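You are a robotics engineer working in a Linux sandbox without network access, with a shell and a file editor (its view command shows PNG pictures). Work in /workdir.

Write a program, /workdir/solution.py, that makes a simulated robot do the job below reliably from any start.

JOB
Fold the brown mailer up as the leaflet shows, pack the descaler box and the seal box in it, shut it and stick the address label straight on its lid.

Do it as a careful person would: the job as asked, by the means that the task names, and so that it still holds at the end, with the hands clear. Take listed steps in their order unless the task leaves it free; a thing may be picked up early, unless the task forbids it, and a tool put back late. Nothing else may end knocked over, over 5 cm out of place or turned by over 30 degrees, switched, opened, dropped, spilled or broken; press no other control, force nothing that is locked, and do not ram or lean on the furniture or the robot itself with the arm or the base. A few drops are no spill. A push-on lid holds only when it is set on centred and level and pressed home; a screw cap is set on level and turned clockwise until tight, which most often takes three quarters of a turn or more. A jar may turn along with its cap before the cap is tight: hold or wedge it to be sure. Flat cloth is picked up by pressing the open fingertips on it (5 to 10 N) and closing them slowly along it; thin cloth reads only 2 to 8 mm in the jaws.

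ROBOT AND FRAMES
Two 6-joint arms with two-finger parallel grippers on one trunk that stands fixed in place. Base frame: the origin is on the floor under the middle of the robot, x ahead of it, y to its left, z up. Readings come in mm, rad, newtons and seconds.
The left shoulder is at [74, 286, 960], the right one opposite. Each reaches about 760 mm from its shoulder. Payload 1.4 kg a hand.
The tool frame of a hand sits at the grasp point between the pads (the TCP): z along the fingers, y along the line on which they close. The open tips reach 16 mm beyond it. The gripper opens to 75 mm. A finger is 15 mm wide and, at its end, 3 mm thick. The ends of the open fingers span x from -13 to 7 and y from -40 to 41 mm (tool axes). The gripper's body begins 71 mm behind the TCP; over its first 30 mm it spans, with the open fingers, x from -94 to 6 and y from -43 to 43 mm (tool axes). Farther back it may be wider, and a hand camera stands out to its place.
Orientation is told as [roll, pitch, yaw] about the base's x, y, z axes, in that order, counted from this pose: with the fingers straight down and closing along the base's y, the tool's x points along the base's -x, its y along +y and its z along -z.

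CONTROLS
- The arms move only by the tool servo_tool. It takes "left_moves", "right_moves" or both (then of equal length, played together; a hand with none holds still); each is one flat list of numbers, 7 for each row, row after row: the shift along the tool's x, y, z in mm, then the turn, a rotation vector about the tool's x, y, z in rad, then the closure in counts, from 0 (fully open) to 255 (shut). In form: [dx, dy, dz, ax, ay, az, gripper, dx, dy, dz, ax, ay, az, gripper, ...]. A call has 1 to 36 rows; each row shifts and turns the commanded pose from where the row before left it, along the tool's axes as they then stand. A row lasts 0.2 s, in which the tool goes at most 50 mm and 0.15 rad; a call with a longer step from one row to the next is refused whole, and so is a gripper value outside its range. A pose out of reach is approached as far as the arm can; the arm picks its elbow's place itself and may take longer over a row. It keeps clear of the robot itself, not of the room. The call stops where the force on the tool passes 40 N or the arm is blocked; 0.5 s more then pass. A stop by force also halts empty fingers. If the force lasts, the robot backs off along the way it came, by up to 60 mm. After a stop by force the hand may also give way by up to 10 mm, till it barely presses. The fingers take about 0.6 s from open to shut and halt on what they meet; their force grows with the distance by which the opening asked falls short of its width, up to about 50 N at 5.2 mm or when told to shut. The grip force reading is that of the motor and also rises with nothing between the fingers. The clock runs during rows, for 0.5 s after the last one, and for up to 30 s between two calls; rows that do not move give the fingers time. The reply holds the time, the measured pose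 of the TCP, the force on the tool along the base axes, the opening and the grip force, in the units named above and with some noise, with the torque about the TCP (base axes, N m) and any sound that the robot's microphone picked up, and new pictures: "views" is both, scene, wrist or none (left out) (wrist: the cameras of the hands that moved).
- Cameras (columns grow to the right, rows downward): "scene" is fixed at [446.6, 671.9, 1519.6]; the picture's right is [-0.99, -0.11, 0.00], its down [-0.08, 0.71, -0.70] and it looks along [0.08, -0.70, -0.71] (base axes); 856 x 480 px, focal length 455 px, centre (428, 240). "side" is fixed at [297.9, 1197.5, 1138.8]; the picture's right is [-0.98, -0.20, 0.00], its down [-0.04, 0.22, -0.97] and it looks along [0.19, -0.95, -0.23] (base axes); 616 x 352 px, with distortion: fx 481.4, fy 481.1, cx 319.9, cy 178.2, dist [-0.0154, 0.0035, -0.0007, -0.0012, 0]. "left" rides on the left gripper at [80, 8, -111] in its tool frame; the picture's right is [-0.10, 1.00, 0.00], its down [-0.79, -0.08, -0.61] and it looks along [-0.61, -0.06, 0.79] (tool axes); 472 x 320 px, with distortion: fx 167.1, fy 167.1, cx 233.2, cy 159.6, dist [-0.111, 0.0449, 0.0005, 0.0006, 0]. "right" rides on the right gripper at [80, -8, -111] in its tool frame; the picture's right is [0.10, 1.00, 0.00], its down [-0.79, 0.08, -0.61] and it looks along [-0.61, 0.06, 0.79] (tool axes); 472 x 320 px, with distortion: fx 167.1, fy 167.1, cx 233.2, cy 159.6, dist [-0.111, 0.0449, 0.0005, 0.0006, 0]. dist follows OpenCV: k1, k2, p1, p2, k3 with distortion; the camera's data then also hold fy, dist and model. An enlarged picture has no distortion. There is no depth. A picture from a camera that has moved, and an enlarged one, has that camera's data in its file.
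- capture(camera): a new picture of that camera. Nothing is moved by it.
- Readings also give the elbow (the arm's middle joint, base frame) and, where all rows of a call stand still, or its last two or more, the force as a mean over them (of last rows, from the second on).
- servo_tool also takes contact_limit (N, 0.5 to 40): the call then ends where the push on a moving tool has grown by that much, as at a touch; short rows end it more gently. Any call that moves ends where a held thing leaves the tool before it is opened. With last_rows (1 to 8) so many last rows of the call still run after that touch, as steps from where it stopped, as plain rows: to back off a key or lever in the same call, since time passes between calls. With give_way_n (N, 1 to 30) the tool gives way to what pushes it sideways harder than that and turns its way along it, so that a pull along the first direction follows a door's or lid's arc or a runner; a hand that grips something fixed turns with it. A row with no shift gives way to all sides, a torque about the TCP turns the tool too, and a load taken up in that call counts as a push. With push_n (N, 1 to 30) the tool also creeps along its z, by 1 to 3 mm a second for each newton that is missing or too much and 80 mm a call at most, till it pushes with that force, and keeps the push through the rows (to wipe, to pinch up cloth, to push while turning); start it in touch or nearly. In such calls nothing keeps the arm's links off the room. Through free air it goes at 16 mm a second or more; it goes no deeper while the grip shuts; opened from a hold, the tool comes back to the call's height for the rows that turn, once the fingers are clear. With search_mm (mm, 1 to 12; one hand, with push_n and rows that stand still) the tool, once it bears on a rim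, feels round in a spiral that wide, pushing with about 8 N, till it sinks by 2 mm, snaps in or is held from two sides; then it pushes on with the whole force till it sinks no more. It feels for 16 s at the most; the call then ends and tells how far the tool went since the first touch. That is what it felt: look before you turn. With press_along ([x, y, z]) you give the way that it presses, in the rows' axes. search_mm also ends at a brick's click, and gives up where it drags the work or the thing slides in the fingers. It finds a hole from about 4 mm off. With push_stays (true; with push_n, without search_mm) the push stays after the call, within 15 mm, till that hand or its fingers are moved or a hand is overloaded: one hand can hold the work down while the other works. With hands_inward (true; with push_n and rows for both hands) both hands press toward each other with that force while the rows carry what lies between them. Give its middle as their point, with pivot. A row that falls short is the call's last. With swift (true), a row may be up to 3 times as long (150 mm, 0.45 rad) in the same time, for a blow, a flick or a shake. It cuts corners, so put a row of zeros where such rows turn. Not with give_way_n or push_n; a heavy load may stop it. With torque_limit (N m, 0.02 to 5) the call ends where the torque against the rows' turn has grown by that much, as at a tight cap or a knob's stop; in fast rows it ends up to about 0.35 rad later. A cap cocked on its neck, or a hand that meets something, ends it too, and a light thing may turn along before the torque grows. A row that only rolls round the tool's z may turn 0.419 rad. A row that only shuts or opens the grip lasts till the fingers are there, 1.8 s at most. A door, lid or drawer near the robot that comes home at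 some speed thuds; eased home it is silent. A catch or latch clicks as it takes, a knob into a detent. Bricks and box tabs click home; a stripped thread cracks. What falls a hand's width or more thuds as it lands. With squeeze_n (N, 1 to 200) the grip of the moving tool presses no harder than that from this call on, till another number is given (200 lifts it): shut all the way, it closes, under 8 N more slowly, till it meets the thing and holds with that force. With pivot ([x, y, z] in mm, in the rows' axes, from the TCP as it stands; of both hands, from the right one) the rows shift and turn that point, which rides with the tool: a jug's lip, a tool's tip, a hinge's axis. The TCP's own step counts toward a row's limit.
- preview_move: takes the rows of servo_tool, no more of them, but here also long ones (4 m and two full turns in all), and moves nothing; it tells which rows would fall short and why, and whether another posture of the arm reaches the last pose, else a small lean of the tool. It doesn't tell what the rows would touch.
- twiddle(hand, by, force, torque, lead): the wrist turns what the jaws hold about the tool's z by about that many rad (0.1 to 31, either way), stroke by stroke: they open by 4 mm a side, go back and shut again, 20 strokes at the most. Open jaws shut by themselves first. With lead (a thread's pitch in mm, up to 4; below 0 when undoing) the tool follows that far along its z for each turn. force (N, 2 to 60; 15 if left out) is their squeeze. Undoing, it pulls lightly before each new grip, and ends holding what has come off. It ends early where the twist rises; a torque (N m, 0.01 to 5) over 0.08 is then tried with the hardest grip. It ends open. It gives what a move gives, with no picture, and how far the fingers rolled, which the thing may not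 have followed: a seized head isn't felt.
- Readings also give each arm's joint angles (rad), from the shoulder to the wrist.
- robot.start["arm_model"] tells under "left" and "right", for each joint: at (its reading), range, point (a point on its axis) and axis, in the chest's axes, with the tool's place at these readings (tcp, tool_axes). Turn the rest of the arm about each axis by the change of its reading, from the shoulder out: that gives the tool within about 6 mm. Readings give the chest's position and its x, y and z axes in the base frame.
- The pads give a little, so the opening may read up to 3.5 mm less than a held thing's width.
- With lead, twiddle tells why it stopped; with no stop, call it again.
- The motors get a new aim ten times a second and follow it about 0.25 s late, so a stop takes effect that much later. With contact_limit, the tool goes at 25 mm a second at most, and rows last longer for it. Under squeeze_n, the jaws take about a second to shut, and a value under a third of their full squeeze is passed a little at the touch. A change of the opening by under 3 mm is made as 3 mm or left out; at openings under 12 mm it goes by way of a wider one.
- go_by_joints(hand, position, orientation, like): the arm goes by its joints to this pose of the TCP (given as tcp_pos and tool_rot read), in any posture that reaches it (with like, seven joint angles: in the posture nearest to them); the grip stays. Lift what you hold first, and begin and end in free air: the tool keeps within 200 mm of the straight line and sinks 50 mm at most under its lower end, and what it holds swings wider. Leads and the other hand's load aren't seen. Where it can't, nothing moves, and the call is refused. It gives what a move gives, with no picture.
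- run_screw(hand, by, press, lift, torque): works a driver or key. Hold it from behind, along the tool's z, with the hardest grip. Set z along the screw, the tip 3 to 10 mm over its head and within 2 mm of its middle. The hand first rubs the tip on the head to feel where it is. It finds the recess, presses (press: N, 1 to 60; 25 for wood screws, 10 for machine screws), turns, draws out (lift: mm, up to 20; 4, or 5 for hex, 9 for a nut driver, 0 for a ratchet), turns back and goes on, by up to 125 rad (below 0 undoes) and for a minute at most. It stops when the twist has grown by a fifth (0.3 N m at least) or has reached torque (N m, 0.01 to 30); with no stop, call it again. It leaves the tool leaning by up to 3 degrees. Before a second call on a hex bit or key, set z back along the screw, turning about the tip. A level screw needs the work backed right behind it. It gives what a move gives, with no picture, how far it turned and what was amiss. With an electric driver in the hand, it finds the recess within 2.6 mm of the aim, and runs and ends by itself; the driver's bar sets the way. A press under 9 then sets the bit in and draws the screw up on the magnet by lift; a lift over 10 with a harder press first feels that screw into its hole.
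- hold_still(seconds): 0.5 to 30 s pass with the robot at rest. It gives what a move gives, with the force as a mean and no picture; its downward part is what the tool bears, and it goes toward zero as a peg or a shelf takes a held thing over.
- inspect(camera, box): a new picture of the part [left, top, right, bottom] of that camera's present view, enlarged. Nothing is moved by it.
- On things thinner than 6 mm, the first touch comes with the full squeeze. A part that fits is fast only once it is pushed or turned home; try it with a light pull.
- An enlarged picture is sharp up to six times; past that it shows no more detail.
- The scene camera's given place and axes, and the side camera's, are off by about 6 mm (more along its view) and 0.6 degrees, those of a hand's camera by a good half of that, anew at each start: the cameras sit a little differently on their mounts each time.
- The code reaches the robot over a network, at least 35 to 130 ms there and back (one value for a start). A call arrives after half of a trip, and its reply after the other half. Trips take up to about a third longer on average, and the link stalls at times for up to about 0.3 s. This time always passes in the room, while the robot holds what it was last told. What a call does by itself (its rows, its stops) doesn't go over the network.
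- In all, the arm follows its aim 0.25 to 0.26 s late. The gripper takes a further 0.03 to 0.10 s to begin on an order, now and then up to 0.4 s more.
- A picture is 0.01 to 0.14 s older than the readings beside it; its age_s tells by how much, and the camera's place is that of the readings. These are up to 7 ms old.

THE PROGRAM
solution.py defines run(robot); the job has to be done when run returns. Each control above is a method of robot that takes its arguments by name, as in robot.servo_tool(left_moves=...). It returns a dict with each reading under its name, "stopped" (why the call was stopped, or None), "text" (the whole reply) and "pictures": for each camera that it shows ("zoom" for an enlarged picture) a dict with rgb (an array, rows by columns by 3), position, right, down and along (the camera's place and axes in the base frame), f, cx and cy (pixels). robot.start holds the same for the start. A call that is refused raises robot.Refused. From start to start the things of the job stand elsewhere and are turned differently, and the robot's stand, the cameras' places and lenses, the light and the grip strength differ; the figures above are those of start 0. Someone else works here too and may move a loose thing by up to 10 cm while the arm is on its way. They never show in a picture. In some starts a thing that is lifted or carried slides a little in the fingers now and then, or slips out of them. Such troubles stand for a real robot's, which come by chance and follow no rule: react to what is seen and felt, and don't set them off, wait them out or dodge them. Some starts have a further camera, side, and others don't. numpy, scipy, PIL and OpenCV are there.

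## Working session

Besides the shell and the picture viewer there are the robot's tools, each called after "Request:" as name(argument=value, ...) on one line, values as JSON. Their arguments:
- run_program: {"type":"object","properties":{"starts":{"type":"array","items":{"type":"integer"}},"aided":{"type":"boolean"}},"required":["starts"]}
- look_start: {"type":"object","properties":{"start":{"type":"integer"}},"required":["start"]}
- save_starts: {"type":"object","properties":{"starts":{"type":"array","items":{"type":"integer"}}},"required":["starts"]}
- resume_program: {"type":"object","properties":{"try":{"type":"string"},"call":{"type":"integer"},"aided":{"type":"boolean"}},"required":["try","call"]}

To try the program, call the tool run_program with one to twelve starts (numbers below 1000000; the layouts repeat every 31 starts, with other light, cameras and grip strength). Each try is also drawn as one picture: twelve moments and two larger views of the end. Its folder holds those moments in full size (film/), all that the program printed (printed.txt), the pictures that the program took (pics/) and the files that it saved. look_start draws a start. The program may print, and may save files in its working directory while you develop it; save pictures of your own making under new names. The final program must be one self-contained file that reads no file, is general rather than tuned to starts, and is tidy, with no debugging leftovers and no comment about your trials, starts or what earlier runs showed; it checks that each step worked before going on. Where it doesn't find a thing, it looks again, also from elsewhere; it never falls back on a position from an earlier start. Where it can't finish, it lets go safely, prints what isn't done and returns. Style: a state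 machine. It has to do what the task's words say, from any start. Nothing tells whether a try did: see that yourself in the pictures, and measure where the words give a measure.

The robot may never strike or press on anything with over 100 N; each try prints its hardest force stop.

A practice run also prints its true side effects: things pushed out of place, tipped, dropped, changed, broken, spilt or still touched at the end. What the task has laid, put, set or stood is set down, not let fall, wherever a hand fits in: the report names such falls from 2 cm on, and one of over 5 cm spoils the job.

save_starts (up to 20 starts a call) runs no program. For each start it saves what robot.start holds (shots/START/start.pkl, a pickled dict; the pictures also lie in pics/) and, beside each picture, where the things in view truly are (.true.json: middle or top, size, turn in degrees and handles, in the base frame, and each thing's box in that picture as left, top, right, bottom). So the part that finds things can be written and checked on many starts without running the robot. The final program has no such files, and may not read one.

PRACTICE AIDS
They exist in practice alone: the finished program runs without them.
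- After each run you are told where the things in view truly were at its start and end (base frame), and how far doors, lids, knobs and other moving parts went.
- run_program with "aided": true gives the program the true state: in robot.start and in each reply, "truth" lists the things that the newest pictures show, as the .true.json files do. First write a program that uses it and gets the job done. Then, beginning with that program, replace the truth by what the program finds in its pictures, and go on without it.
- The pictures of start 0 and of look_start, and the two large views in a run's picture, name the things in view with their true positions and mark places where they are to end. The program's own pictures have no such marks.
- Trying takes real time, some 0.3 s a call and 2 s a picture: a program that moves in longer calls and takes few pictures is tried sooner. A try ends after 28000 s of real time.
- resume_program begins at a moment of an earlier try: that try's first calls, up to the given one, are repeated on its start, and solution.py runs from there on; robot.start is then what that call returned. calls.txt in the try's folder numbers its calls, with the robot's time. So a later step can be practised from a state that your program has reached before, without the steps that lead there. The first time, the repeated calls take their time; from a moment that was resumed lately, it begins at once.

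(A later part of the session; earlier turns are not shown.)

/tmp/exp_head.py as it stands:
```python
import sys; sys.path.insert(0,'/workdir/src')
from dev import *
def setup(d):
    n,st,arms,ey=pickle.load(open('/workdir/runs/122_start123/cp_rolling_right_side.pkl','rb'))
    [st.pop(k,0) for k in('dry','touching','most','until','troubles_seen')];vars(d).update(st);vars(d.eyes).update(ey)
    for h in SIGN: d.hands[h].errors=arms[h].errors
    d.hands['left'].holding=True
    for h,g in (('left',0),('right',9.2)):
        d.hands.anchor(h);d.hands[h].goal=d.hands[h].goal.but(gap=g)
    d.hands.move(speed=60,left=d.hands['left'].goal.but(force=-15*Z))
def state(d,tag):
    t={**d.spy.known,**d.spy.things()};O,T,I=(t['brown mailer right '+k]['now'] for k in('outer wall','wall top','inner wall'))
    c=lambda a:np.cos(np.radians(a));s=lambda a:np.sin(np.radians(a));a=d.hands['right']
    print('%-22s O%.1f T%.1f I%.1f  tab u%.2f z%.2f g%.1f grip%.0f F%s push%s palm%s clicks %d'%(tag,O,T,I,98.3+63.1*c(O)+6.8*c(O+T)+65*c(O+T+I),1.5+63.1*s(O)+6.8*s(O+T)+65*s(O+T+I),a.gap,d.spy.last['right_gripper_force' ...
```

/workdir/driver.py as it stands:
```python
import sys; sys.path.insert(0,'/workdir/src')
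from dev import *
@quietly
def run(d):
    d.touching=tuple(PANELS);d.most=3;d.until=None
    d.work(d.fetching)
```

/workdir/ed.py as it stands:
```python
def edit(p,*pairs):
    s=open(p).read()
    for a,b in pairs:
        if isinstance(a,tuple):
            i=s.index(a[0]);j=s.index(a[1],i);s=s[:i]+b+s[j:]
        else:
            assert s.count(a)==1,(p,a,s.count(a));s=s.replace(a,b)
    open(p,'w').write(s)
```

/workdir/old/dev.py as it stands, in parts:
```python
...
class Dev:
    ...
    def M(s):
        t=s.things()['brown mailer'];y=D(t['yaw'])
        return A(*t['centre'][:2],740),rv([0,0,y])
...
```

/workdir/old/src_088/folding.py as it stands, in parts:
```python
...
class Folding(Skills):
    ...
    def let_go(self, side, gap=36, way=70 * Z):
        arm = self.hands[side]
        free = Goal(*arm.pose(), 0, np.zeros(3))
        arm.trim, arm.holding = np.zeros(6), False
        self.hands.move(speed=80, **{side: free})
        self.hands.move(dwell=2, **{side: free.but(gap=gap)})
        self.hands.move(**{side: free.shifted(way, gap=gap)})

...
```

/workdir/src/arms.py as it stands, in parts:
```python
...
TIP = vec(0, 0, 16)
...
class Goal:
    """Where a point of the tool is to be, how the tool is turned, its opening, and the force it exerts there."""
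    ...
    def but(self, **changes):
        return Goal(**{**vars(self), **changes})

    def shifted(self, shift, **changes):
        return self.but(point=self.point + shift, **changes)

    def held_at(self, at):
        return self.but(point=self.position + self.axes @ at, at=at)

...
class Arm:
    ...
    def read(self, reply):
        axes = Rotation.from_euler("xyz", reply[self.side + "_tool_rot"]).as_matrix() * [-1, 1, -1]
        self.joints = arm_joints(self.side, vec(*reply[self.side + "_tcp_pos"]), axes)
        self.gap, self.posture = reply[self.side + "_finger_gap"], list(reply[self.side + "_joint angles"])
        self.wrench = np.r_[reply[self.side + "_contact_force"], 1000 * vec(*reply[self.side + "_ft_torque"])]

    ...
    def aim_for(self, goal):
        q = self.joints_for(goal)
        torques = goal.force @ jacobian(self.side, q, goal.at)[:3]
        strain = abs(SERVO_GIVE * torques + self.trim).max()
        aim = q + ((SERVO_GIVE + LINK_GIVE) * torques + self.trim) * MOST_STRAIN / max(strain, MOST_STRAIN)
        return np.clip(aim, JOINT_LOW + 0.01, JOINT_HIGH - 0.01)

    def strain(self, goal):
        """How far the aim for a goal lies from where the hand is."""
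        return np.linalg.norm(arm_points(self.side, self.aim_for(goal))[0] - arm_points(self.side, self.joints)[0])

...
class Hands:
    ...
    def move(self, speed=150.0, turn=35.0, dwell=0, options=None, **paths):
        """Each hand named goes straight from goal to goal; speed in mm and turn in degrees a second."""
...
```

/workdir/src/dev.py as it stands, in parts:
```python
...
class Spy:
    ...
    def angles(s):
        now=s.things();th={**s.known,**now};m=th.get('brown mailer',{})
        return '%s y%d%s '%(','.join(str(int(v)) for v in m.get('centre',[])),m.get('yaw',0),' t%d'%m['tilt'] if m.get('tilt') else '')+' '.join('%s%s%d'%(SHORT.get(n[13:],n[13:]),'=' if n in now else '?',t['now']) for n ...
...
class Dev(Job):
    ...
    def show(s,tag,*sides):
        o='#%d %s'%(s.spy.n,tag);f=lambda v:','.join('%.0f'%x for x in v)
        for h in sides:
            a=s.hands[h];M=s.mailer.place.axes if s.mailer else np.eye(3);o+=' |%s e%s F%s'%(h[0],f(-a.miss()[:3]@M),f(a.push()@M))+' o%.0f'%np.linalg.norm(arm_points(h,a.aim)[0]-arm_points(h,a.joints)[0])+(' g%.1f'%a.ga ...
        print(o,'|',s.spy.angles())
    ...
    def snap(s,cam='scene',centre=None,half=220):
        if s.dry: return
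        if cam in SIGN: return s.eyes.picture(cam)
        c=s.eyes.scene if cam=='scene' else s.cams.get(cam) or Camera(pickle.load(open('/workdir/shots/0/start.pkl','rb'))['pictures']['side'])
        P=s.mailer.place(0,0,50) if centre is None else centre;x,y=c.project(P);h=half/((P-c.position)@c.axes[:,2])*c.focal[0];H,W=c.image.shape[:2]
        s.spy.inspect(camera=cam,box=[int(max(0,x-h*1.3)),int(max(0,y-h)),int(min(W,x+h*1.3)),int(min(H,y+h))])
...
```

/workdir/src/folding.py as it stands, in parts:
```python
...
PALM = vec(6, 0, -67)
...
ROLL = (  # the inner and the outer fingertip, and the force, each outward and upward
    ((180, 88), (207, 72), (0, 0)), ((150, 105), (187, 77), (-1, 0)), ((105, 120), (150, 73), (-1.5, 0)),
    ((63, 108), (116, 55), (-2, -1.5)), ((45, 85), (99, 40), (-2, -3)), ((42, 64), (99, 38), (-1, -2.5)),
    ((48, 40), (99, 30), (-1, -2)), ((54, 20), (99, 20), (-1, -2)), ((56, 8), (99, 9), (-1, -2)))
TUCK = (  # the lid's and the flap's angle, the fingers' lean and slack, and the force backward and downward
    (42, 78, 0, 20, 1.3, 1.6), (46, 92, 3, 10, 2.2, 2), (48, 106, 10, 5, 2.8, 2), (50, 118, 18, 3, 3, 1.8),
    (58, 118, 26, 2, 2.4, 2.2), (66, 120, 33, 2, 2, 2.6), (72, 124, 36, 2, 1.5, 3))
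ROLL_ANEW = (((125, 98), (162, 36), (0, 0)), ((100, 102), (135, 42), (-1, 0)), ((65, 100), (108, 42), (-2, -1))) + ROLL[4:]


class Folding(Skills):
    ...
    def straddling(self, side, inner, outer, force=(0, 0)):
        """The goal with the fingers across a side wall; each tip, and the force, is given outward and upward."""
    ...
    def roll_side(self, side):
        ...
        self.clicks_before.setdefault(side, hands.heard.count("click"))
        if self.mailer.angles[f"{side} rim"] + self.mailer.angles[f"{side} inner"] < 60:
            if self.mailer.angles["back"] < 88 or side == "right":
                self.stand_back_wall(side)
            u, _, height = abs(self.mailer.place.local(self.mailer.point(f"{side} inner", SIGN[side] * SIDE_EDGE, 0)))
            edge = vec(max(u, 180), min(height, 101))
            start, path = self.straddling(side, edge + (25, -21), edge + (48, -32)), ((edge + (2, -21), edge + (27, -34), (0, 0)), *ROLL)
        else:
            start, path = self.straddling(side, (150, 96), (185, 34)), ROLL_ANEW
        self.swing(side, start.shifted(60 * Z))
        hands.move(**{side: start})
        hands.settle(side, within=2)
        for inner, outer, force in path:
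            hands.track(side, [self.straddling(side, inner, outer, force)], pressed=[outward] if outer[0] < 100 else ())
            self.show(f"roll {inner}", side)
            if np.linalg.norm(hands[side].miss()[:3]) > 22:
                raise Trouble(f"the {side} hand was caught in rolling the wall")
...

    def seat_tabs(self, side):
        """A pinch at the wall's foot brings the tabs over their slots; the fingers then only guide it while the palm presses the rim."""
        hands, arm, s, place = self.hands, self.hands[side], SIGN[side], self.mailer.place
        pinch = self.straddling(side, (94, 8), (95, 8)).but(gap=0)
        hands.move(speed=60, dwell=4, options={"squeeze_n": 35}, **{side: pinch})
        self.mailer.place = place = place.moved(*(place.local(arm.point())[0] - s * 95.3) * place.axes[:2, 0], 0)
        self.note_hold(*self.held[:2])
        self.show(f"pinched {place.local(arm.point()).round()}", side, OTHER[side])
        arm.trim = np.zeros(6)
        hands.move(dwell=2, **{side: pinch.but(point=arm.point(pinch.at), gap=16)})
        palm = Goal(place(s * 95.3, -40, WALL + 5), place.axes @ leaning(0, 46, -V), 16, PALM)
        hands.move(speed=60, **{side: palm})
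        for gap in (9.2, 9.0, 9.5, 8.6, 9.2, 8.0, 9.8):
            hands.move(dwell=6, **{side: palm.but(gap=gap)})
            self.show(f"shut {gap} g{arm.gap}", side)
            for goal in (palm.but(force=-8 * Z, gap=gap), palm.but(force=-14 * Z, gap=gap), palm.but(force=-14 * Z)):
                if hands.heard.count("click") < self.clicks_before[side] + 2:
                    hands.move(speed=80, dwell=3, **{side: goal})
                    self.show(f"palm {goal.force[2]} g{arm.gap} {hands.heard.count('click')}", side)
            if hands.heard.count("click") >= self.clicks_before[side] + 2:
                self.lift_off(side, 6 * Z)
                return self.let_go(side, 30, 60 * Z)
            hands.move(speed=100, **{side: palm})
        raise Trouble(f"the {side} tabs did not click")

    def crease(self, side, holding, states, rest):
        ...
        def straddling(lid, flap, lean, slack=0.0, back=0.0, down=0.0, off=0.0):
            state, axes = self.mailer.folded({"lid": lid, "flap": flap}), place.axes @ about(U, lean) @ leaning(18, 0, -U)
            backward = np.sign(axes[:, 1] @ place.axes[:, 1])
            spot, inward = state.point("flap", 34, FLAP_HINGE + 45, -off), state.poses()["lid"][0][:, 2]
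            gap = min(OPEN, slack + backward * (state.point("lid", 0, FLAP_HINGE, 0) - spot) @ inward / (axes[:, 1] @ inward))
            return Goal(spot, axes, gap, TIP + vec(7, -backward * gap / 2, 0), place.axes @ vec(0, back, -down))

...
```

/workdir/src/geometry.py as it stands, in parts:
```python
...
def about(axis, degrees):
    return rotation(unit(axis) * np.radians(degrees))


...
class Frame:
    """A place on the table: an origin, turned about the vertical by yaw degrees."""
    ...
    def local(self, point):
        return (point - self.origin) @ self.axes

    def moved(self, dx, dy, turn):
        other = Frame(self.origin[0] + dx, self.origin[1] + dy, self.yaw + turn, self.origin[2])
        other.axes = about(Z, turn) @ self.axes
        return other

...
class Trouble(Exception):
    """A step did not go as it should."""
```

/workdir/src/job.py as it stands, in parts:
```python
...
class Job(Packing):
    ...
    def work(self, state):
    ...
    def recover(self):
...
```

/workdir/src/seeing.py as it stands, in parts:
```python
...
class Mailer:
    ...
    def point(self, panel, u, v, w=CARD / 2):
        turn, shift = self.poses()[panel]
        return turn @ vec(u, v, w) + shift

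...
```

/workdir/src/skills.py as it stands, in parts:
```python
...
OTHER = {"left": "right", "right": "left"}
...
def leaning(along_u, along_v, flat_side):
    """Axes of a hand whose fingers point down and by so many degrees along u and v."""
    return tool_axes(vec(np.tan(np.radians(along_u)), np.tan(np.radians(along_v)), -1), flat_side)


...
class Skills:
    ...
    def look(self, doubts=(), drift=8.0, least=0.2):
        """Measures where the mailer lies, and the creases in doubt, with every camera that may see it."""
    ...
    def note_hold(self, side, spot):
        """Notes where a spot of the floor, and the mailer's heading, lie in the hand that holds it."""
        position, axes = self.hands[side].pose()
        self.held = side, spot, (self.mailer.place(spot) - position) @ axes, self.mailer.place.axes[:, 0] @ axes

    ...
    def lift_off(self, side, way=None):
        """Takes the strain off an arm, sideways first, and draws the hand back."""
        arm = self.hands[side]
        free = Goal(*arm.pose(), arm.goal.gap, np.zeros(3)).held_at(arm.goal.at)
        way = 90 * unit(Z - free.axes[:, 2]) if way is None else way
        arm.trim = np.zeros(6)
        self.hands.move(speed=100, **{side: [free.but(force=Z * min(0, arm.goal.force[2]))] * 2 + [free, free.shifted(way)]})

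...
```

Request:
resume_program(try="121_start123", call=352, aided=true)

```text
start 123: the program ran to its end; ended at 632 s after 35 calls; force stops 0; side effects: sp box front is still touched; sp box right side is still touched; picture: runs/126_start123/film.png
truly, at the start (base frame, mm): brown mailer middle [379.0, 241.0, 741.0], turned -41.0 degrees; descaler box middle [391.0, -250.0, 762.0], turned -35.0 degrees; brown mailer inside top [381.0, 244.0, 743.0], turned -41.0 degrees; seal box middle [440.0, -181.0, 761.0], turned -35.0 degrees; address label middle [496.0, -101.0, 827.0], turned -35.0 degrees; brown mailer front wall middle [318.0, 170.0, 741.0], turned to 0.0 degrees (shut 90.0, open 0.0); brown mailer left outer wall middle [280.0, 326.0, 741.0], turned to 0.0 degrees (shut 90.0, open 0.0); brown mailer back wall middle [440.0, 311.0, 741.0], turned to -0.0 degrees (shut 90.0, open 0.0); brown mailer left front ear middle [226.0, 251.0, 741.0], turned to -0.0 degrees (shut 90.0, open 0.0); brown mailer right outer wall middle [477.0, 156.0, 741.0], turned to 0.0 degrees (shut 90.0, open 0.0); brown mailer right front ear middle [412.0, 91.0, 741.0], turned to -0.0 degrees (shut 90.0, open 0.0); brown mailer left wall top middle [254.0, 348.0, 741.0], turned to 0.0 degrees (shut 90.0, open 0.0); brown mailer left back ear middle [346.0, 390.0, 741.0], turned to 0.0 degrees (shut 90.0, open 0.0); brown mailer right back ear middle [531.0, 230.0, 741.0], turned to 0.0 degrees (shut 90.0, open 0.0); brown mailer right wall top middle [504.0, 133.0, 741.0], turned to 0.0 degrees (shut 90.0, open 0.0); brown mailer left inner wall middle [228.0, 371.0, 741.0], turned to 0.0 degrees (shut 90.0, open 0.0)
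truly, at the end (base frame, mm): brown mailer middle [389.0, 252.0, 742.0], turned -77.0 degrees; descaler box middle [391.0, -250.0, 762.0], turned -35.0 degrees; brown mailer inside top [393.0, 252.0, 743.0], turned -77.0 degrees; seal box middle [440.0, -181.0, 761.0], turned -35.0 degrees; address label middle [496.0, -101.0, 827.0], turned -35.0 degrees; brown mailer right inner wall middle [410.0, 162.0, 775.0], turned to 97.4 degrees (shut 90.0, open 0.0); brown mailer right outer wall middle [411.0, 155.0, 773.0], turned to 89.6 degrees (shut 90.0, open 0.0); brown mailer right wall top middle [410.0, 159.0, 805.0], turned to 81.9 degrees (shut 90.0, open 0.0); brown mailer right front ear middle [377.0, 151.0, 772.0], turned to 89.5 degrees (shut 90.0, open 0.0); brown mailer left front ear middle [301.0, 357.0, 772.0], turned to -1.1 degrees (shut 90.0, open 0.0); brown mailer front wall middle [329.0, 238.0, 773.0], turned to 89.3 degrees (shut 90.0, open 0.0); brown mailer left outer wall middle [360.0, 378.0, 742.0], turned to 0.4 degrees (shut 90.0, open 0.0); brown mailer back wall middle [449.0, 265.0, 773.0], turned to 90.9 degrees (shut 90.0, open 0.0); brown mailer right lid wing middle [476.0, 158.0, 866.0], turned to 0.0 degrees (shut 90.0, open 0.0); brown mailer left wall top middle [353.0, 412.0, 742.0], turned to 0.8 degrees (shut 90.0, open 0.0); brown mailer lid middle [452.0, 266.0, 865.0], turned to -4.6 degrees (shut 90.0, open 0.0)
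truly, parts that move: brown mailer front wall turns from 90 (shut) to 0 (open) degrees: 0 at the start, 0 to 89.9 on the way, 89.3 at the end; brown mailer left outer wall turns from 90 (shut) to 0 (open) degrees: 0 at the start, 0 to 0.5 on the way, 0.4 at the end; brown mailer back wall turns from 90 (shut) to 0 (open) degrees: -0 at the start, -0 to 91.1 on the way, 90.9 at the end; brown mailer left front ear turns from 90 (shut) to 0 (open) degrees: -0 at the start, -1.1 to -0 on the way, -1.1 at the end; brown mailer right outer wall turns from 90 (shut) to 0 (open) degrees: 0 at the start, 0 to 90 on the way, 89.6 at the end; brown mailer right front ear turns from 90 (shut) to 0 (open) degrees: -0 at the start, -0 to 89.6 on the way, 89.5 at the end; brown mailer left wall top turns from 90 (shut) to 0 (open) degrees: 0 at the start, 0 to 0.8 on the way, 0.8 at the end; brown mailer left back ear turns from 90 (shut) to 0 (open) degrees: 0 at the start, 0 to 0 on the way, 0 at the end
start                  O90.0 T69.0 I111.0  tab u91.95 z2.04 g9.1 grip8 F[0.3 1.6 0.3] push[ 0.1  0.1 -0.2] palm[374.3 146.9 812.2] clicks 0
press 4                O90.0 T69.0 I111.0  tab u91.95 z2.04 g9.1 grip7 F[0.8 1.8 4.1] push[ 0.1 -0.  -4.1] palm[373.5 147.7 812.6] clicks 0
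press 8                O90.0 T69.0 I111.0  tab u91.95 z2.04 g9.1 grip8 F[0.6 1.7 7.4] push[-0.2 -0.3 -8. ] palm[374.  147.7 812.6] clicks 0
press 14               O90.0 T69.7 I110.3  tab u91.92 z1.96 g9.1 grip8 F[ 0.7  2.8 13.7] push[ -0.3  -0.6 -13.8] palm[373.1 148.6 812.2] clicks 0
press 18               O90.0 T70.4 I109.6  tab u91.89 z1.88 g9.1 grip7 F[ 0.   1.3 16.9] push[ -0.3  -0.7 -17.7] palm[373.1 148.1 811.5] clicks 0
   #10 extra {'stopped in row 4 (right hand)': 'the arm was blocked; the commanded pose is now the measured one'}
   #14 extra {'stopped in row 3 (right hand)': 'the arm was blocked; the commanded pose is now the measured one'}
press 22               O89.9 T72.6 I107.5  tab u91.92 z1.64 g9.1 grip9 F[-0.2  0.4 -1. ] push[-0.  0.  0.] palm[375.5 147.5 812.2] clicks 0
   #18 extra {'stopped in row 13 (right hand)': 'the arm was blocked; the commanded pose is now the measured one'}
   #22 extra {'stopped in row 3 (right hand)': 'the arm was blocked; the commanded pose is now the measured one'}
press 26               O89.9 T74.0 I106.1  tab u91.88 z1.49 g9.1 grip8 F[ 1.   0.5 -0.3] push[ 0.   0.1 -0.1] palm[376.9 147.2 812.2] clicks 0
   #28 extra {'heard': 'click, click', 'stopped in row 13 (right hand)': 'the arm was blocked; the commanded pose is now the measured one'}
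   #32 extra {'stopped in row 4 (right hand)': 'the arm was blocked; the commanded pose is now the measured one'}
open                   O89.6 T81.9 I97.4  tab u90.77 z0.62 g16.3 grip0 F[0.9 0.7 0.4] push[-0.  -0.   0.1] palm[377.7 150.  811.8] clicks 2
```

```bash
cd /workdir && cat /tmp/exp_head.py > solution.py; cat >> solution.py <<'E'
@experiment
def run(d):
    setup(d);h=d.hands;arm=h['right'];d.spy.capture(camera='right');state(d,'start')
    yaw=-77;M=about(Z,yaw);out=M[:,0]
    palm=arm.goal.held_at(PALM)
    h.move(dwell=3,right=palm.shifted(4*Z,gap=22));state(d,'opened')
    inner=TIP-Y*11*np.sign(palm.axes[:,1]@out)
    foot=palm.but(gap=22).held_at(TIP)
    tilted=foot.but(axes=about(M[:,1],-5)@foot.axes,at=inner).shifted(-4.5*out+3*Z)
    print(tilted.axes[:,2]@M, foot.axes[:,2]@M)
    h.move(speed=60,dwell=2,right=tilted);state(d,'tilted')
    for f in (2,4,6):
        h.move(speed=60,dwell=2,right=tilted.but(force=f*out));state(d,'push %d'%f)
    pushed=tilted.but(point=arm.point(inner))
    arm.trim=arm.aim_for(pushed.but(force=5*out))-arm.aim_for(pushed)
    for f in (4,8,12,15):
        h.move(speed=80,dwell=3,right=pushed.held_at(PALM).shifted(-3*Z,force=-f*Z));state(d,'press %d'%f)
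    d.snap(centre=h['right'].point(PALM),half=90)
E
```

```text
(no output)
```

Request:
resume_program(try="121_start123", call=352, aided=true)

```text
start 123: the program ran to its end; ended at 607 s after 14 calls; force stops 0; side effects: sp box front is still touched; sp box right inner is still touched; sp box right roll is still touched; picture: runs/127_start123/film.png
truly, at the start (base frame, mm): brown mailer middle [379.0, 241.0, 741.0], turned -41.0 degrees; descaler box middle [391.0, -250.0, 762.0], turned -35.0 degrees; brown mailer inside top [381.0, 244.0, 743.0], turned -41.0 degrees; seal box middle [440.0, -181.0, 761.0], turned -35.0 degrees; address label middle [496.0, -101.0, 827.0], turned -35.0 degrees; brown mailer front wall middle [318.0, 170.0, 741.0], turned to 0.0 degrees (shut 90.0, open 0.0); brown mailer left outer wall middle [280.0, 326.0, 741.0], turned to 0.0 degrees (shut 90.0, open 0.0); brown mailer back wall middle [440.0, 311.0, 741.0], turned to -0.0 degrees (shut 90.0, open 0.0); brown mailer left front ear middle [226.0, 251.0, 741.0], turned to -0.0 degrees (shut 90.0, open 0.0); brown mailer right outer wall middle [477.0, 156.0, 741.0], turned to 0.0 degrees (shut 90.0, open 0.0); brown mailer right front ear middle [412.0, 91.0, 741.0], turned to -0.0 degrees (shut 90.0, open 0.0); brown mailer left wall top middle [254.0, 348.0, 741.0], turned to 0.0 degrees (shut 90.0, open 0.0); brown mailer left back ear middle [346.0, 390.0, 741.0], turned to 0.0 degrees (shut 90.0, open 0.0); brown mailer right back ear middle [531.0, 230.0, 741.0], turned to 0.0 degrees (shut 90.0, open 0.0); brown mailer right wall top middle [504.0, 133.0, 741.0], turned to 0.0 degrees (shut 90.0, open 0.0); brown mailer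 left inner wall middle [228.0, 371.0, 741.0], turned to 0.0 degrees (shut 90.0, open 0.0)
truly, at the end (base frame, mm): brown mailer middle [385.0, 248.0, 741.0], turned -78.0 degrees; descaler box middle [391.0, -250.0, 762.0], turned -35.0 degrees; brown mailer inside top [389.0, 249.0, 743.0], turned -78.0 degrees; seal box middle [440.0, -181.0, 761.0], turned -35.0 degrees; address label middle [496.0, -101.0, 827.0], turned -35.0 degrees; brown mailer right outer wall middle [405.0, 152.0, 773.0], turned to 89.7 degrees (shut 90.0, open 0.0); brown mailer right inner wall middle [404.0, 158.0, 775.0], turned to 99.6 degrees (shut 90.0, open 0.0); brown mailer right wall top middle [404.0, 155.0, 805.0], turned to 80.7 degrees (shut 90.0, open 0.0); brown mailer right front ear middle [371.0, 148.0, 772.0], turned to 89.6 degrees (shut 90.0, open 0.0); brown mailer left front ear middle [299.0, 355.0, 772.0], turned to -1.1 degrees (shut 90.0, open 0.0); brown mailer front wall middle [324.0, 235.0, 773.0], turned to 89.8 degrees (shut 90.0, open 0.0); brown mailer left outer wall middle [358.0, 375.0, 742.0], turned to 0.4 degrees (shut 90.0, open 0.0); brown mailer right lid wing middle [470.0, 153.0, 865.0], turned to 0.0 degrees (shut 90.0, open 0.0); brown mailer back wall middle [444.0, 260.0, 773.0], turned to 91.1 degrees (shut 90.0, open 0.0); brown mailer left wall top middle [351.0, 409.0, 742.0], turned to 0.8 degrees (shut 90.0, open 0.0); brown mailer lid middle [447.0, 261.0, 864.0], turned to -4.4 degrees (shut 90.0, open 0.0)
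truly, parts that move: brown mailer front wall turns from 90 (shut) to 0 (open) degrees: 0 at the start, 0 to 89.8 on the way, 89.8 at the end; brown mailer left outer wall turns from 90 (shut) to 0 (open) degrees: 0 at the start, 0 to 0.5 on the way, 0.4 at the end; brown mailer back wall turns from 90 (shut) to 0 (open) degrees: -0 at the start, -0 to 91.1 on the way, 91.1 at the end; brown mailer left front ear turns from 90 (shut) to 0 (open) degrees: -0 at the start, -1.1 to -0 on the way, -1.1 at the end; brown mailer right outer wall turns from 90 (shut) to 0 (open) degrees: 0 at the start, 0 to 90.1 on the way, 89.7 at the end; brown mailer right front ear turns from 90 (shut) to 0 (open) degrees: -0 at the start, -0 to 89.7 on the way, 89.6 at the end; brown mailer left wall top turns from 90 (shut) to 0 (open) degrees: 0 at the start, 0 to 0.8 on the way, 0.8 at the end; brown mailer left back ear turns from 90 (shut) to 0 (open) degrees: 0 at the start, 0 to 0 on the way, 0 at the end
start                  O90.0 T69.0 I111.0  tab u91.95 z2.04 g9.1 grip8 F[ 0.5  0.2 -2.1] push[ 0.1  0.1 -0.2] palm[374.5 146.5 812.3] clicks 0
opened                 O89.5 T65.9 I105.4  tab u82.28 z3.26 g22.1 grip0 F[ 0.6  2.1 -0.4] push[-0.6 -0.7  1. ] palm[374.  147.5 813. ] clicks 0
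[ 0.1  0.7 -0.7] [ 0.   0.7 -0.7]
tilted                 O89.3 T64.0 I104.8  tab u79.59 z4.05 g22.1 grip1 F[-0.5  0.6  0.1] push[-0.2 -1.8  0.6] palm[372.8 150.6 819.6] clicks 0
push 2                 O90.1 T66.2 I113.5  tab u91.74 z2.33 g22.1 grip1 F[-1.6  1.6  0.5] push[ 1.  -1.7 -0.5] palm[373.7 145.4 818.1] clicks 0
push 4                 O90.1 T66.4 I113.5  tab u91.95 z2.31 g22.6 grip2 F[0.  6.  0.2] push[ 1.5 -3.8 -0.5] palm[373.8 145.1 818.5] clicks 0
push 6                 O90.1 T66.4 I113.5  tab u91.95 z2.31 g22.6 grip3 F[-2.   5.8  1.6] push[ 1.8 -5.8 -0.4] palm[373.3 145.1 817.7] clicks 0
press 4                O90.1 T67.2 I112.7  tab u91.92 z2.22 g22.6 grip2 F[-1.6  3.8  3. ] push[ 2.1 -6.7 -2.9] palm[372.  143.2 813.7] clicks 0
press 8                O90.0 T68.6 I111.4  tab u91.97 z2.08 g22.3 grip1 F[0.  5.3 7.3] push[ 1.9 -6.8 -6.6] palm[371.7 143.2 812.4] clicks 0
press 12               O89.8 T77.3 I103.0  tab u92.01 z1.12 g22.1 grip0 F[0.8 6.5 9.8] push[ 1.4 -6.7 -9.3] palm[371.3 143.4 811.2] clicks 0
   #13 extra {'heard': 'click, click'}
press 15               O89.7 T80.7 I99.6  tab u91.93 z0.73 g22.1 grip0 F[-0.7  4.3 10.8] push[  1.   -6.2 -10.5] palm[371.2 143.5 810.8] clicks 2
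```

```bash
cd /workdir && cat > /tmp/e.py <<'E'
from ed import edit
s=open('src/folding.py').read()
a=s.index('    def seat_tabs(self, side):');b=s.index('        raise Trouble(f"the {side} tabs did not click")')
new='''    def seat_tabs(self, side):
        """A pinch tells where the wall's foot stands. The inner fingertip then holds the tabs over their slots while the palm presses the rim."""
        hands, arm, s, place = self.hands, self.hands[side], SIGN[side], self.mailer.place
        pinch, outward = self.straddling(side, (94, 8), (95, 8)).but(gap=0), s * place.axes[:, 0]
        hands.move(speed=60, dwell=4, options={"squeeze_n": 35}, **{side: pinch})
        self.mailer.place = place = place.moved(*(place.local(arm.point())[0] - s * 95.3) * place.axes[:2, 0], 0)
        self.note_hold(*self.held[:2])
        self.show(f"pinched {place.local(arm.point()).round()}", side, OTHER[side])
        arm.trim = np.zeros(6)
        hands.move(dwell=2, **{side: pinch.but(point=arm.point(pinch.at), gap=22)})
        axes = place.axes @ about(V, -5 * s) @ leaning(0, 46, -V)
        foot = Goal(place(s * 90.5, 20, 15), axes, 22, TIP - 11 * Y * np.sign(axes[:, 1] @ outward))
        for push, press in SEATING:
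            hands.move(speed=60, **{side: foot.shifted(10 * Z - 2 * outward)})
            hands.move(speed=60, dwell=2, **{side: foot.shifted(8 * Z, force=push * outward)})
            self.show(f"shut {push} g{arm.gap}", side)
            arm.keep_force()
            for force in (9, press, press):
                if hands.heard.count("click") < self.clicks_before[side] + 2:
                    hands.move(speed=80, dwell=3, **{side: foot.held_at(PALM).but(force=-force * Z)})
                    self.show(f"palm {force} g{arm.gap} {hands.heard.count('click')}", side)
            self.lift_off(side, 6 * Z)
            if hands.heard.count("click") >= self.clicks_before[side] + 2:
                return self.let_go(side, 30, 60 * Z)
'''
open('src/folding.py','w').write(s[:a]+new+s[b:])
edit('src/folding.py',('''TUCK = (  #''','''SEATING = ((3, 14), (3, 16), (4.5, 15), (2, 18), (6, 15), (3, 18), (4.5, 18))  # the fingertip's force outward and the palm's downward
TUCK = (  #'''))
edit('src/arms.py',('''    def strain(self, goal):''','''    def keep_force(self):
        """Goes on exerting the present goal's force, on top of that of the goals to come."""
        free = self.goal.but(force=(0, 0, 0))
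        self.trim, self.goal = self.trim + self.aim_for(self.goal) - self.aim_for(free), free

    def strain(self, goal):'''))
E
PYTHONPATH=. python3 /tmp/e.py; cp driver.py solution.py; python3 mock.py 7 2>&1 | grep -i 'seat\|done'; cat /tmp/exp_head.py > solution.py; cat >> solution.py <<'E'
@experiment
def run(d):
    setup(d);h=d.hands;arm=h['right'];d.spy.capture(camera='right');state(d,'start')
    d.mailer.place=Frame(388,250,-78);d.mailer.angles.update({'right outer':90,'right rim':80,'right inner':99,'right back ear':90,'right front ear':90,'back':90})
    d.look({'lid':5});d.clicks_before={'right':0}
    d.show=lambda tag,*a:state(d,tag)
    d.seat_tabs('right');state(d,'end')
E
```

```text
mock done []
```

Request:
resume_program(try="121_start123", call=352, aided=true)

```text
start 123: the program ran to its end; ended at 610 s after 17 calls; force stops 0; side effects: sp box front is still touched; picture: runs/128_start123/film.png
truly, at the start (base frame, mm): brown mailer middle [379.0, 241.0, 741.0], turned -41.0 degrees; descaler box middle [391.0, -250.0, 762.0], turned -35.0 degrees; brown mailer inside top [381.0, 244.0, 743.0], turned -41.0 degrees; seal box middle [440.0, -181.0, 761.0], turned -35.0 degrees; address label middle [496.0, -101.0, 827.0], turned -35.0 degrees; brown mailer front wall middle [318.0, 170.0, 741.0], turned to 0.0 degrees (shut 90.0, open 0.0); brown mailer left outer wall middle [280.0, 326.0, 741.0], turned to 0.0 degrees (shut 90.0, open 0.0); brown mailer back wall middle [440.0, 311.0, 741.0], turned to -0.0 degrees (shut 90.0, open 0.0); brown mailer left front ear middle [226.0, 251.0, 741.0], turned to -0.0 degrees (shut 90.0, open 0.0); brown mailer right outer wall middle [477.0, 156.0, 741.0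], turned to 0.0 degrees (shut 90.0, open 0.0); brown mailer right front ear middle [412.0, 91.0, 741.0], turned to -0.0 degrees (shut 90.0, open 0.0); brown mailer left wall top middle [254.0, 348.0, 741.0], turned to 0.0 degrees (shut 90.0, open 0.0); brown mailer left back ear middle [346.0, 390.0, 741.0], turned to 0.0 degrees (shut 90.0, open 0.0); brown mailer right back ear middle [531.0, 230.0, 741.0], turned to 0.0 degrees (shut 90.0, open 0.0); brown mailer right wall top middle [504.0, 133.0, 741.0], turned to 0.0 degrees (shut 90.0, open 0.0); brown mailer left inner wall middle [228.0, 371.0, 741.0], turned to 0.0 degrees (shut 90.0, open 0.0)
truly, at the end (base frame, mm): brown mailer middle [385.0, 251.0, 742.0], turned -77.0 degrees; descaler box middle [391.0, -250.0, 762.0], turned -35.0 degrees; brown mailer inside top [389.0, 251.0, 743.0], turned -77.0 degrees; seal box middle [440.0, -181.0, 761.0], turned -35.0 degrees; address label middle [496.0, -101.0, 827.0], turned -35.0 degrees; brown mailer right wall top middle [406.0, 158.0, 805.0], turned to 80.7 degrees (shut 90.0, open 0.0); brown mailer right inner wall middle [405.0, 161.0, 775.0], turned to 98.6 degrees (shut 90.0, open 0.0); brown mailer right outer wall middle [407.0, 155.0, 773.0], turned to 89.6 degrees (shut 90.0, open 0.0); brown mailer left front ear middle [297.0, 356.0, 772.0], turned to -1.1 degrees (shut 90.0, open 0.0); brown mailer front wall middle [325.0, 237.0, 773.0], turned to 89.8 degrees (shut 90.0, open 0.0); brown mailer right front ear middle [373.0, 150.0, 772.0], turned to 89.6 degrees (shut 90.0, open 0.0); brown mailer right lid wing middle [472.0, 157.0, 865.0], turned to 0.0 degrees (shut 90.0, open 0.0); brown mailer left outer wall middle [356.0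, 377.0, 742.0], turned to 0.5 degrees (shut 90.0, open 0.0); brown mailer lid middle [447.0, 265.0, 864.0], turned to -4.4 degrees (shut 90.0, open 0.0); brown mailer back wall middle [444.0, 264.0, 773.0], turned to 91.1 degrees (shut 90.0, open 0.0); brown mailer left wall top middle [348.0, 411.0, 742.0], turned to 0.8 degrees (shut 90.0, open 0.0)
truly, parts that move: brown mailer front wall turns from 90 (shut) to 0 (open) degrees: 0 at the start, 0 to 89.8 on the way, 89.8 at the end; brown mailer left outer wall turns from 90 (shut) to 0 (open) degrees: 0 at the start, 0 to 0.5 on the way, 0.5 at the end; brown mailer back wall turns from 90 (shut) to 0 (open) degrees: -0 at the start, -0 to 91.1 on the way, 91.1 at the end; brown mailer left front ear turns from 90 (shut) to 0 (open) degrees: -0 at the start, -1.1 to -0 on the way, -1.1 at the end; brown mailer right outer wall turns from 90 (shut) to 0 (open) degrees: 0 at the start, 0 to 90.2 on the way, 89.6 at the end; brown mailer right front ear turns from 90 (shut) to 0 (open) degrees: -0 at the start, -0 to 89.7 on the way, 89.6 at the end; brown mailer left wall top turns from 90 (shut) to 0 (open) degrees: 0 at the start, 0 to 0.8 on the way, 0.8 at the end; brown mailer left back ear turns from 90 (shut) to 0 (open) degrees: 0 at the start, 0 to 0 on the way, 0 at the end
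start                  O90.0 T69.0 I111.0  tab u91.95 z2.04 g9.1 grip8 F[ 0.3  0.3 -0.3] push[ 0.   0.1 -0.1] palm[374.8 146.3 812.4] clicks 0
#7   seen q0.70 [390.8 245.6] -77.3 lid=-3 | 385,251,742 y-77 B=91 F=89 lfe=-1 LID=-4 rfe=89 RI=111 RO=90 RT=69
pinched [95. 26. 20.]  O90.0 T68.8 I111.3  tab u92.07 z2.06 g8.6 grip36 F[ 0.  -1.   0.3] push[-2.   0.2 -1.7] palm[379.  149.7 819.5] clicks 0
shut 3 g21.8           O90.2 T65.9 I114.0  tab u91.98 z2.35 g21.8 grip2 F[-0.1  3.1  0.7] push[ 0.  -3.   0.5] palm[368.9 145.2 815.3] clicks 0
palm 9 g21.6 0         O89.8 T75.4 I104.8  tab u91.95 z1.34 g21.6 grip0 F[-0.5  3.   8. ] push[ 1.5 -3.8 -9.2] palm[367.4 146.  811.6] clicks 0
   #13 extra {'heard': 'click, click'}
palm 14 g21.6 2        O89.7 T80.8 I99.5  tab u91.92 z0.72 g21.6 grip0 F[-0.9  2.6 14.1] push[  1.2  -4.2 -13.9] palm[367.1 145.9 810.6] clicks 2
end                    O89.6 T80.7 I98.6  tab u90.79 z0.76 g29.5 grip0 F[ 0.  -0.3 -0.4] push[-0.7 -0.3  0.8] palm[366.8 145.4 866.5] clicks 2
```

```bash
cd /workdir && cat /tmp/exp_head.py > solution.py; cat >> solution.py <<'E'
@quietly
def run(d):
    setup(d);h=d.hands;arm=h['right'];d.spy.capture(camera='right');state(d,'start')
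    d.mailer.place=Frame(390.8,245.6,-77.3);d.mailer.angles.update({'right outer':60,'right rim':55,'right inner':65,'right back ear':83,'right front ear':83,'back':90})
    d.note_hold(*d.held[:2]);d.clicks_before={'right':0};d.most=2;d.until='folding_left_ears'
    d.recover();d.snap(half=150);d.snap('side',half=150) if 'side' in robot_cams(d) else 0
    d.work(d.rolling_right_side)
def robot_cams(d): return ()
E
```

```text
(no output)
```

Request:
resume_program(try="121_start123", call=352, aided=true)

```text
start 123: the program ran to its end; ended at 727 s after 67 calls; force stops 0; side effects: sp box front is still touched; sp label feed is still touched; picture: runs/129_start123/film.png
truly, at the start (base frame, mm): brown mailer middle [379.0, 241.0, 741.0], turned -41.0 degrees; descaler box middle [391.0, -250.0, 762.0], turned -35.0 degrees; brown mailer inside top [381.0, 244.0, 743.0], turned -41.0 degrees; seal box middle [440.0, -181.0, 761.0], turned -35.0 degrees; address label middle [496.0, -101.0, 827.0], turned -35.0 degrees; brown mailer front wall middle [318.0, 170.0, 741.0], turned to 0.0 degrees (shut 90.0, open 0.0); brown mailer left outer wall middle [280.0, 326.0, 741.0], turned to 0.0 degrees (shut 90.0, open 0.0); brown mailer back wall middle [440.0, 311.0, 741.0], turned to -0.0 degrees (shut 90.0, open 0.0); brown mailer left front ear middle [226.0, 251.0, 741.0], turned to -0.0 degrees (shut 90.0, open 0.0); brown mailer right outer wall middle [477.0, 156.0, 741.0], turned to 0.0 degrees (shut 90.0, open 0.0); brown mailer right front ear middle [412.0, 91.0, 741.0], turned to -0.0 degrees (shut 90.0, open 0.0); brown mailer left wall top middle [254.0, 348.0, 741.0], turned to 0.0 degrees (shut 90.0, open 0.0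); brown mailer left back ear middle [346.0, 390.0, 741.0], turned to 0.0 degrees (shut 90.0, open 0.0); brown mailer right back ear middle [531.0, 230.0, 741.0], turned to 0.0 degrees (shut 90.0, open 0.0); brown mailer right wall top middle [504.0, 133.0, 741.0], turned to 0.0 degrees (shut 90.0, open 0.0); brown mailer left inner wall middle [228.0, 371.0, 741.0], turned to 0.0 degrees (shut 90.0, open 0.0)
truly, at the end (base frame, mm): brown mailer middle [387.0, 250.0, 742.0], turned -78.0 degrees; descaler box middle [391.0, -250.0, 762.0], turned -35.0 degrees; brown mailer inside top [391.0, 251.0, 743.0], turned -78.0 degrees; seal box middle [440.0, -180.0, 761.0], turned -35.0 degrees; address label middle [497.0, -100.0, 827.0], turned -36.0 degrees; brown mailer right wall top middle [416.0, 114.0, 793.0], turned to 41.2 degrees (shut 90.0, open 0.0); brown mailer right inner wall middle [410.0, 141.0, 811.0], turned to 61.3 degrees (shut 90.0, open 0.0); brown mailer front wall middle [326.0, 238.0, 773.0], turned to 89.7 degrees (shut 90.0, open 0.0); brown mailer left front ear middle [301.0, 357.0, 772.0], turned to -1.1 degrees (shut 90.0, open 0.0); brown mailer right outer wall middle [411.0, 134.0, 765.0], turned to 49.2 degrees (shut 90.0, open 0.0); brown mailer right lid wing middle [475.0, 156.0, 865.0], turned to 0.0 degrees (shut 90.0, open 0.0); brown mailer right back ear middle [440.0, 163.0, 772.0], turned to 86.5 degrees (shut 90.0, open 0.0); brown mailer right front ear middle [373.0, 149.0, 772.0], turned to 86.6 degrees (shut 90.0, open 0.0); brown mailer left outer wall middle [360.0, 377.0, 742.0], turned to 0.3 degrees (shut 90.0, open 0.0); brown mailer left wall top middle [353.0, 412.0, 742.0], turned to 0.8 degrees (shut 90.0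, open 0.0); brown mailer back wall middle [447.0, 263.0, 773.0], turned to 89.6 degrees (shut 90.0, open 0.0)
truly, parts that move: brown mailer front wall turns from 90 (shut) to 0 (open) degrees: 0 at the start, 0 to 89.9 on the way, 89.7 at the end; brown mailer left outer wall turns from 90 (shut) to 0 (open) degrees: 0 at the start, 0 to 0.5 on the way, 0.3 at the end; brown mailer back wall turns from 90 (shut) to 0 (open) degrees: -0 at the start, -0 to 91.1 on the way, 89.6 at the end; brown mailer left front ear turns from 90 (shut) to 0 (open) degrees: -0 at the start, -1.1 to -0 on the way, -1.1 at the end; brown mailer right outer wall turns from 90 (shut) to 0 (open) degrees: 0 at the start, 0 to 90 on the way, 49.2 at the end; brown mailer right front ear turns from 90 (shut) to 0 (open) degrees: -0 at the start, -0 to 89.6 on the way, 86.6 at the end; brown mailer left wall top turns from 90 (shut) to 0 (open) degrees: 0 at the start, 0 to 0.8 on the way, 0.8 at the end; brown mailer left back ear turns from 90 (shut) to 0 (open) degrees: 0 at the start, -44.1 to 0 on the way, -44.1 at the end
reached
rolling_right_side
#35 rolling_right_side: the right hand was caught in rolling the wall
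#66 rolling_right_side: the right hand was caught in rolling the wall
```

```bash
cd /workdir && cut -c1-200 runs/129_start123/log.txt | head -70
```

```text
start                  O90.0 T69.0 I111.0  tab u91.95 z2.04 g9.1 grip7 F[-0.3 -0.1 -0.1] push[ 0.   0.1 -0.1] palm[374.8 146.3 812.4] clicks 0
#13   seen q0.43 [391.  243.8] -78.0  | 385,250,741 y-78 B?90 F?72 lfe=-1 LID?-4 rfe?80 RI?61 RO?50 RT?41 TF?1
#18   seen q0.80 [390.2 245.5] -78.1 front=73 back=89 ro=48 rr=70 ri=35 | 385,250,741 y-78 B=90 F=72 lfe=-1 LID=-4 rbe=87 rfe=80 RI=61 RO?50 RT=41 TF=1
#20   seen q0.81 [390.3 245.6] -78.1 front=73 back=89 ro=48 rr=72 ri=34 | 385,250,741 y-78 B=90 F=72 lfe=-1 LID=-4 rbe=87 rfe=80 RI=61 RO?50 RT=41 TF=1
#22 MARK rolling_right_side t634 | 385,250,741 y-78 B?90 F?72 lfe=-1 LID?-4 rbe?87 rfe?80 RI?61 RO?50 RT?41 TF?1
checkpoint rolling_right_side2 call 22
#35 roll (125, 98) |r e7,16,20 F-2,-1,-4 o48 g70.6 | 385,250,742 y-78 B=90 F=89 lbe?-44 lfe=-1 LID?-4 rbe=87 rfe=86 RI=61 RO=49 RT=41 TF?1
Trouble in rolling right side: the right hand was caught in rolling the wall
#35 TROUBLE the right hand was caught in rolling the wall ['129, in rolling_right_side']
#35 trouble |l e0,-1,-2 F-0,-0,-14 o27 g2.4 |r e7,16,20 F-2,-1,-4 o48 g70.6 | 385,250,742 y-78 B=90 F=89 lbe?-44 lfe=-1 LID?-4 rbe=87 rfe=86 RI=61 RO=49 RT=41 TF?1
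#45   seen q0.60 [391.  245.2] -78.3  | 385,250,741 y-78 B?90 F?72 lbe?-44 lfe=-1 LID?-4 rbe?87 rfe?80 RI?61 RO?49 RT?41 TF?1
#50   seen q0.82 [391.  245.5] -78.3 front=73 back=89 ro=45 rr=71 ri=35 | 385,250,741 y-78 B=90 F=72 lbe?-44 lfe=-1 LID=-4 rbe=87 rfe=80 RI=61 RO?49 RT=41 TF=1
#52   seen q0.83 [391.  245.5] -78.3 front=73 back=89 ro=45 rr=71 ri=35 | 385,250,741 y-78 B=90 F=72 lbe?-44 lfe=-1 LID=-4 rbe=87 rfe=80 RI=61 RO?49 RT=41 TF=1
#53 MARK rolling_right_side t701 | 385,250,741 y-78 B?90 F?72 lbe?-44 lfe=-1 LID?-4 rbe?87 rfe?80 RI?61 RO?49 RT?41 TF?1
checkpoint rolling_right_side3 call 53
#66 roll (125, 98) |r e5,14,18 F-3,-0,-4 o45 g70.3 | 387,250,742 y-78 B=89 F=89 lbe?-44 lfe=-1 LID?-4 rbe=86 rfe=86 RI=61 RO=49 RT=41 TF?1
Trouble in rolling right side: the right hand was caught in rolling the wall
#66 TROUBLE the right hand was caught in rolling the wall ['129, in rolling_right_side']
#66 trouble |l e1,0,-2 F0,0,-16 o28 g2.4 |r e5,14,18 F-3,-0,-4 o45 g70.3 | 387,250,742 y-78 B=89 F=89 lbe?-44 lfe=-1 LID?-4 rbe=86 rfe=86 RI=61 RO=49 RT=41 TF?1
```

```bash
cd /workdir && cat > /tmp/e.py <<'E'
from ed import edit
edit('src/folding.py',('''ROLL_ANEW = (((125, 98), (162, 36), (0, 0)), ((100, 102), (135, 42), (-1, 0)), ((65, 100), (108, 42), (-2, -1))) + ROLL[4:]
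''',''),('''SEATING = (''','''ROLL_ANEW = (((88, 94), (140, 44), (-0.5, 0)), ((66, 94), (118, 42), (-1.5, 0))) + ROLL[4:]
SEATING = ('''),('''self.straddling(side, (150, 96), (185, 34)), ROLL_ANEW''','''self.straddling(side, (102, 95), (156, 46)), ROLL_ANEW'''))
E
PYTHONPATH=. python3 /tmp/e.py
```

```text
(no output)
```

Request:
resume_program(try="121_start123", call=352, aided=true)

```text
start 123: the program ran to its end; ended at 730 s after 67 calls; force stops 0; side effects: sp box front is still touched; sp box right side is still touched; picture: runs/130_start123/film.png
truly, at the start (base frame, mm): brown mailer middle [379.0, 241.0, 741.0], turned -41.0 degrees; descaler box middle [391.0, -250.0, 762.0], turned -35.0 degrees; brown mailer inside top [381.0, 244.0, 743.0], turned -41.0 degrees; seal box middle [440.0, -181.0, 761.0], turned -35.0 degrees; address label middle [496.0, -101.0, 827.0], turned -35.0 degrees; brown mailer front wall middle [318.0, 170.0, 741.0], turned to 0.0 degrees (shut 90.0, open 0.0); brown mailer left outer wall middle [280.0, 326.0, 741.0], turned to 0.0 degrees (shut 90.0, open 0.0); brown mailer back wall middle [440.0, 311.0, 741.0], turned to -0.0 degrees (shut 90.0, open 0.0); brown mailer left front ear middle [226.0, 251.0, 741.0], turned to -0.0 degrees (shut 90.0, open 0.0); brown mailer right outer wall middle [477.0, 156.0, 741.0], turned to 0.0 degrees (shut 90.0, open 0.0); brown mailer right front ear middle [412.0, 91.0, 741.0], turned to -0.0 degrees (shut 90.0, open 0.0); brown mailer left wall top middle [254.0, 348.0, 741.0], turned to 0.0 degrees (shut 90.0, open 0.0); brown mailer left back ear middle [346.0, 390.0, 741.0], turned to 0.0 degrees (shut 90.0, open 0.0); brown mailer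 right back ear middle [531.0, 230.0, 741.0], turned to 0.0 degrees (shut 90.0, open 0.0); brown mailer right wall top middle [504.0, 133.0, 741.0], turned to 0.0 degrees (shut 90.0, open 0.0); brown mailer left inner wall middle [228.0, 371.0, 741.0], turned to 0.0 degrees (shut 90.0, open 0.0)
truly, at the end (base frame, mm): brown mailer middle [386.0, 250.0, 742.0], turned -78.0 degrees; descaler box middle [391.0, -250.0, 762.0], turned -35.0 degrees; brown mailer inside top [390.0, 251.0, 743.0], turned -78.0 degrees; address label middle [496.0, -101.0, 827.0], turned -35.0 degrees; brown mailer right front ear middle [373.0, 149.0, 772.0], turned to 87.0 degrees (shut 90.0, open 0.0); brown mailer right inner wall middle [408.0, 146.0, 812.0], turned to 61.3 degrees (shut 90.0, open 0.0); brown mailer right outer wall middle [410.0, 136.0, 767.0], turned to 53.9 degrees (shut 90.0, open 0.0); brown mailer right wall top middle [414.0, 118.0, 796.0], turned to 41.0 degrees (shut 90.0, open 0.0); brown mailer right back ear middle [440.0, 163.0, 772.0], turned to 86.8 degrees (shut 90.0, open 0.0); brown mailer front wall middle [326.0, 237.0, 773.0], turned to 89.8 degrees (shut 90.0, open 0.0); brown mailer left front ear middle [299.0, 357.0, 772.0], turned to -1.1 degrees (shut 90.0, open 0.0); brown mailer left outer wall middle [358.0, 377.0, 742.0], turned to 0.3 degrees (shut 90.0, open 0.0); brown mailer right lid wing middle [475.0, 157.0, 865.0], turned to 0.0 degrees (shut 90.0, open 0.0); brown mailer back wall middle [446.0, 263.0, 773.0], turned to 89.5 degrees (shut 90.0, open 0.0); brown mailer left wall top middle [351.0, 411.0, 742.0], turned to 0.8 degrees (shut 90.0, open 0.0); brown mailer lid middle [452.0, 264.0, 864.0], turned to -4.7 degrees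 (shut 90.0, open 0.0)
truly, parts that move: brown mailer front wall turns from 90 (shut) to 0 (open) degrees: 0 at the start, 0 to 90 on the way, 89.8 at the end; brown mailer left outer wall turns from 90 (shut) to 0 (open) degrees: 0 at the start, 0 to 0.5 on the way, 0.3 at the end; brown mailer back wall turns from 90 (shut) to 0 (open) degrees: -0 at the start, -0 to 91.1 on the way, 89.5 at the end; brown mailer left front ear turns from 90 (shut) to 0 (open) degrees: -0 at the start, -1.1 to -0 on the way, -1.1 at the end; brown mailer right outer wall turns from 90 (shut) to 0 (open) degrees: 0 at the start, 0 to 90 on the way, 53.9 at the end; brown mailer right front ear turns from 90 (shut) to 0 (open) degrees: -0 at the start, -0 to 89.6 on the way, 87 at the end; brown mailer left wall top turns from 90 (shut) to 0 (open) degrees: 0 at the start, 0 to 0.8 on the way, 0.8 at the end; brown mailer left back ear turns from 90 (shut) to 0 (open) degrees: 0 at the start, -44.1 to 0 on the way, -44.1 at the end
reached
rolling_right_side
#35 rolling_right_side: the right hand was caught in rolling the wall
#66 rolling_right_side: the right hand was caught in rolling the wall
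```

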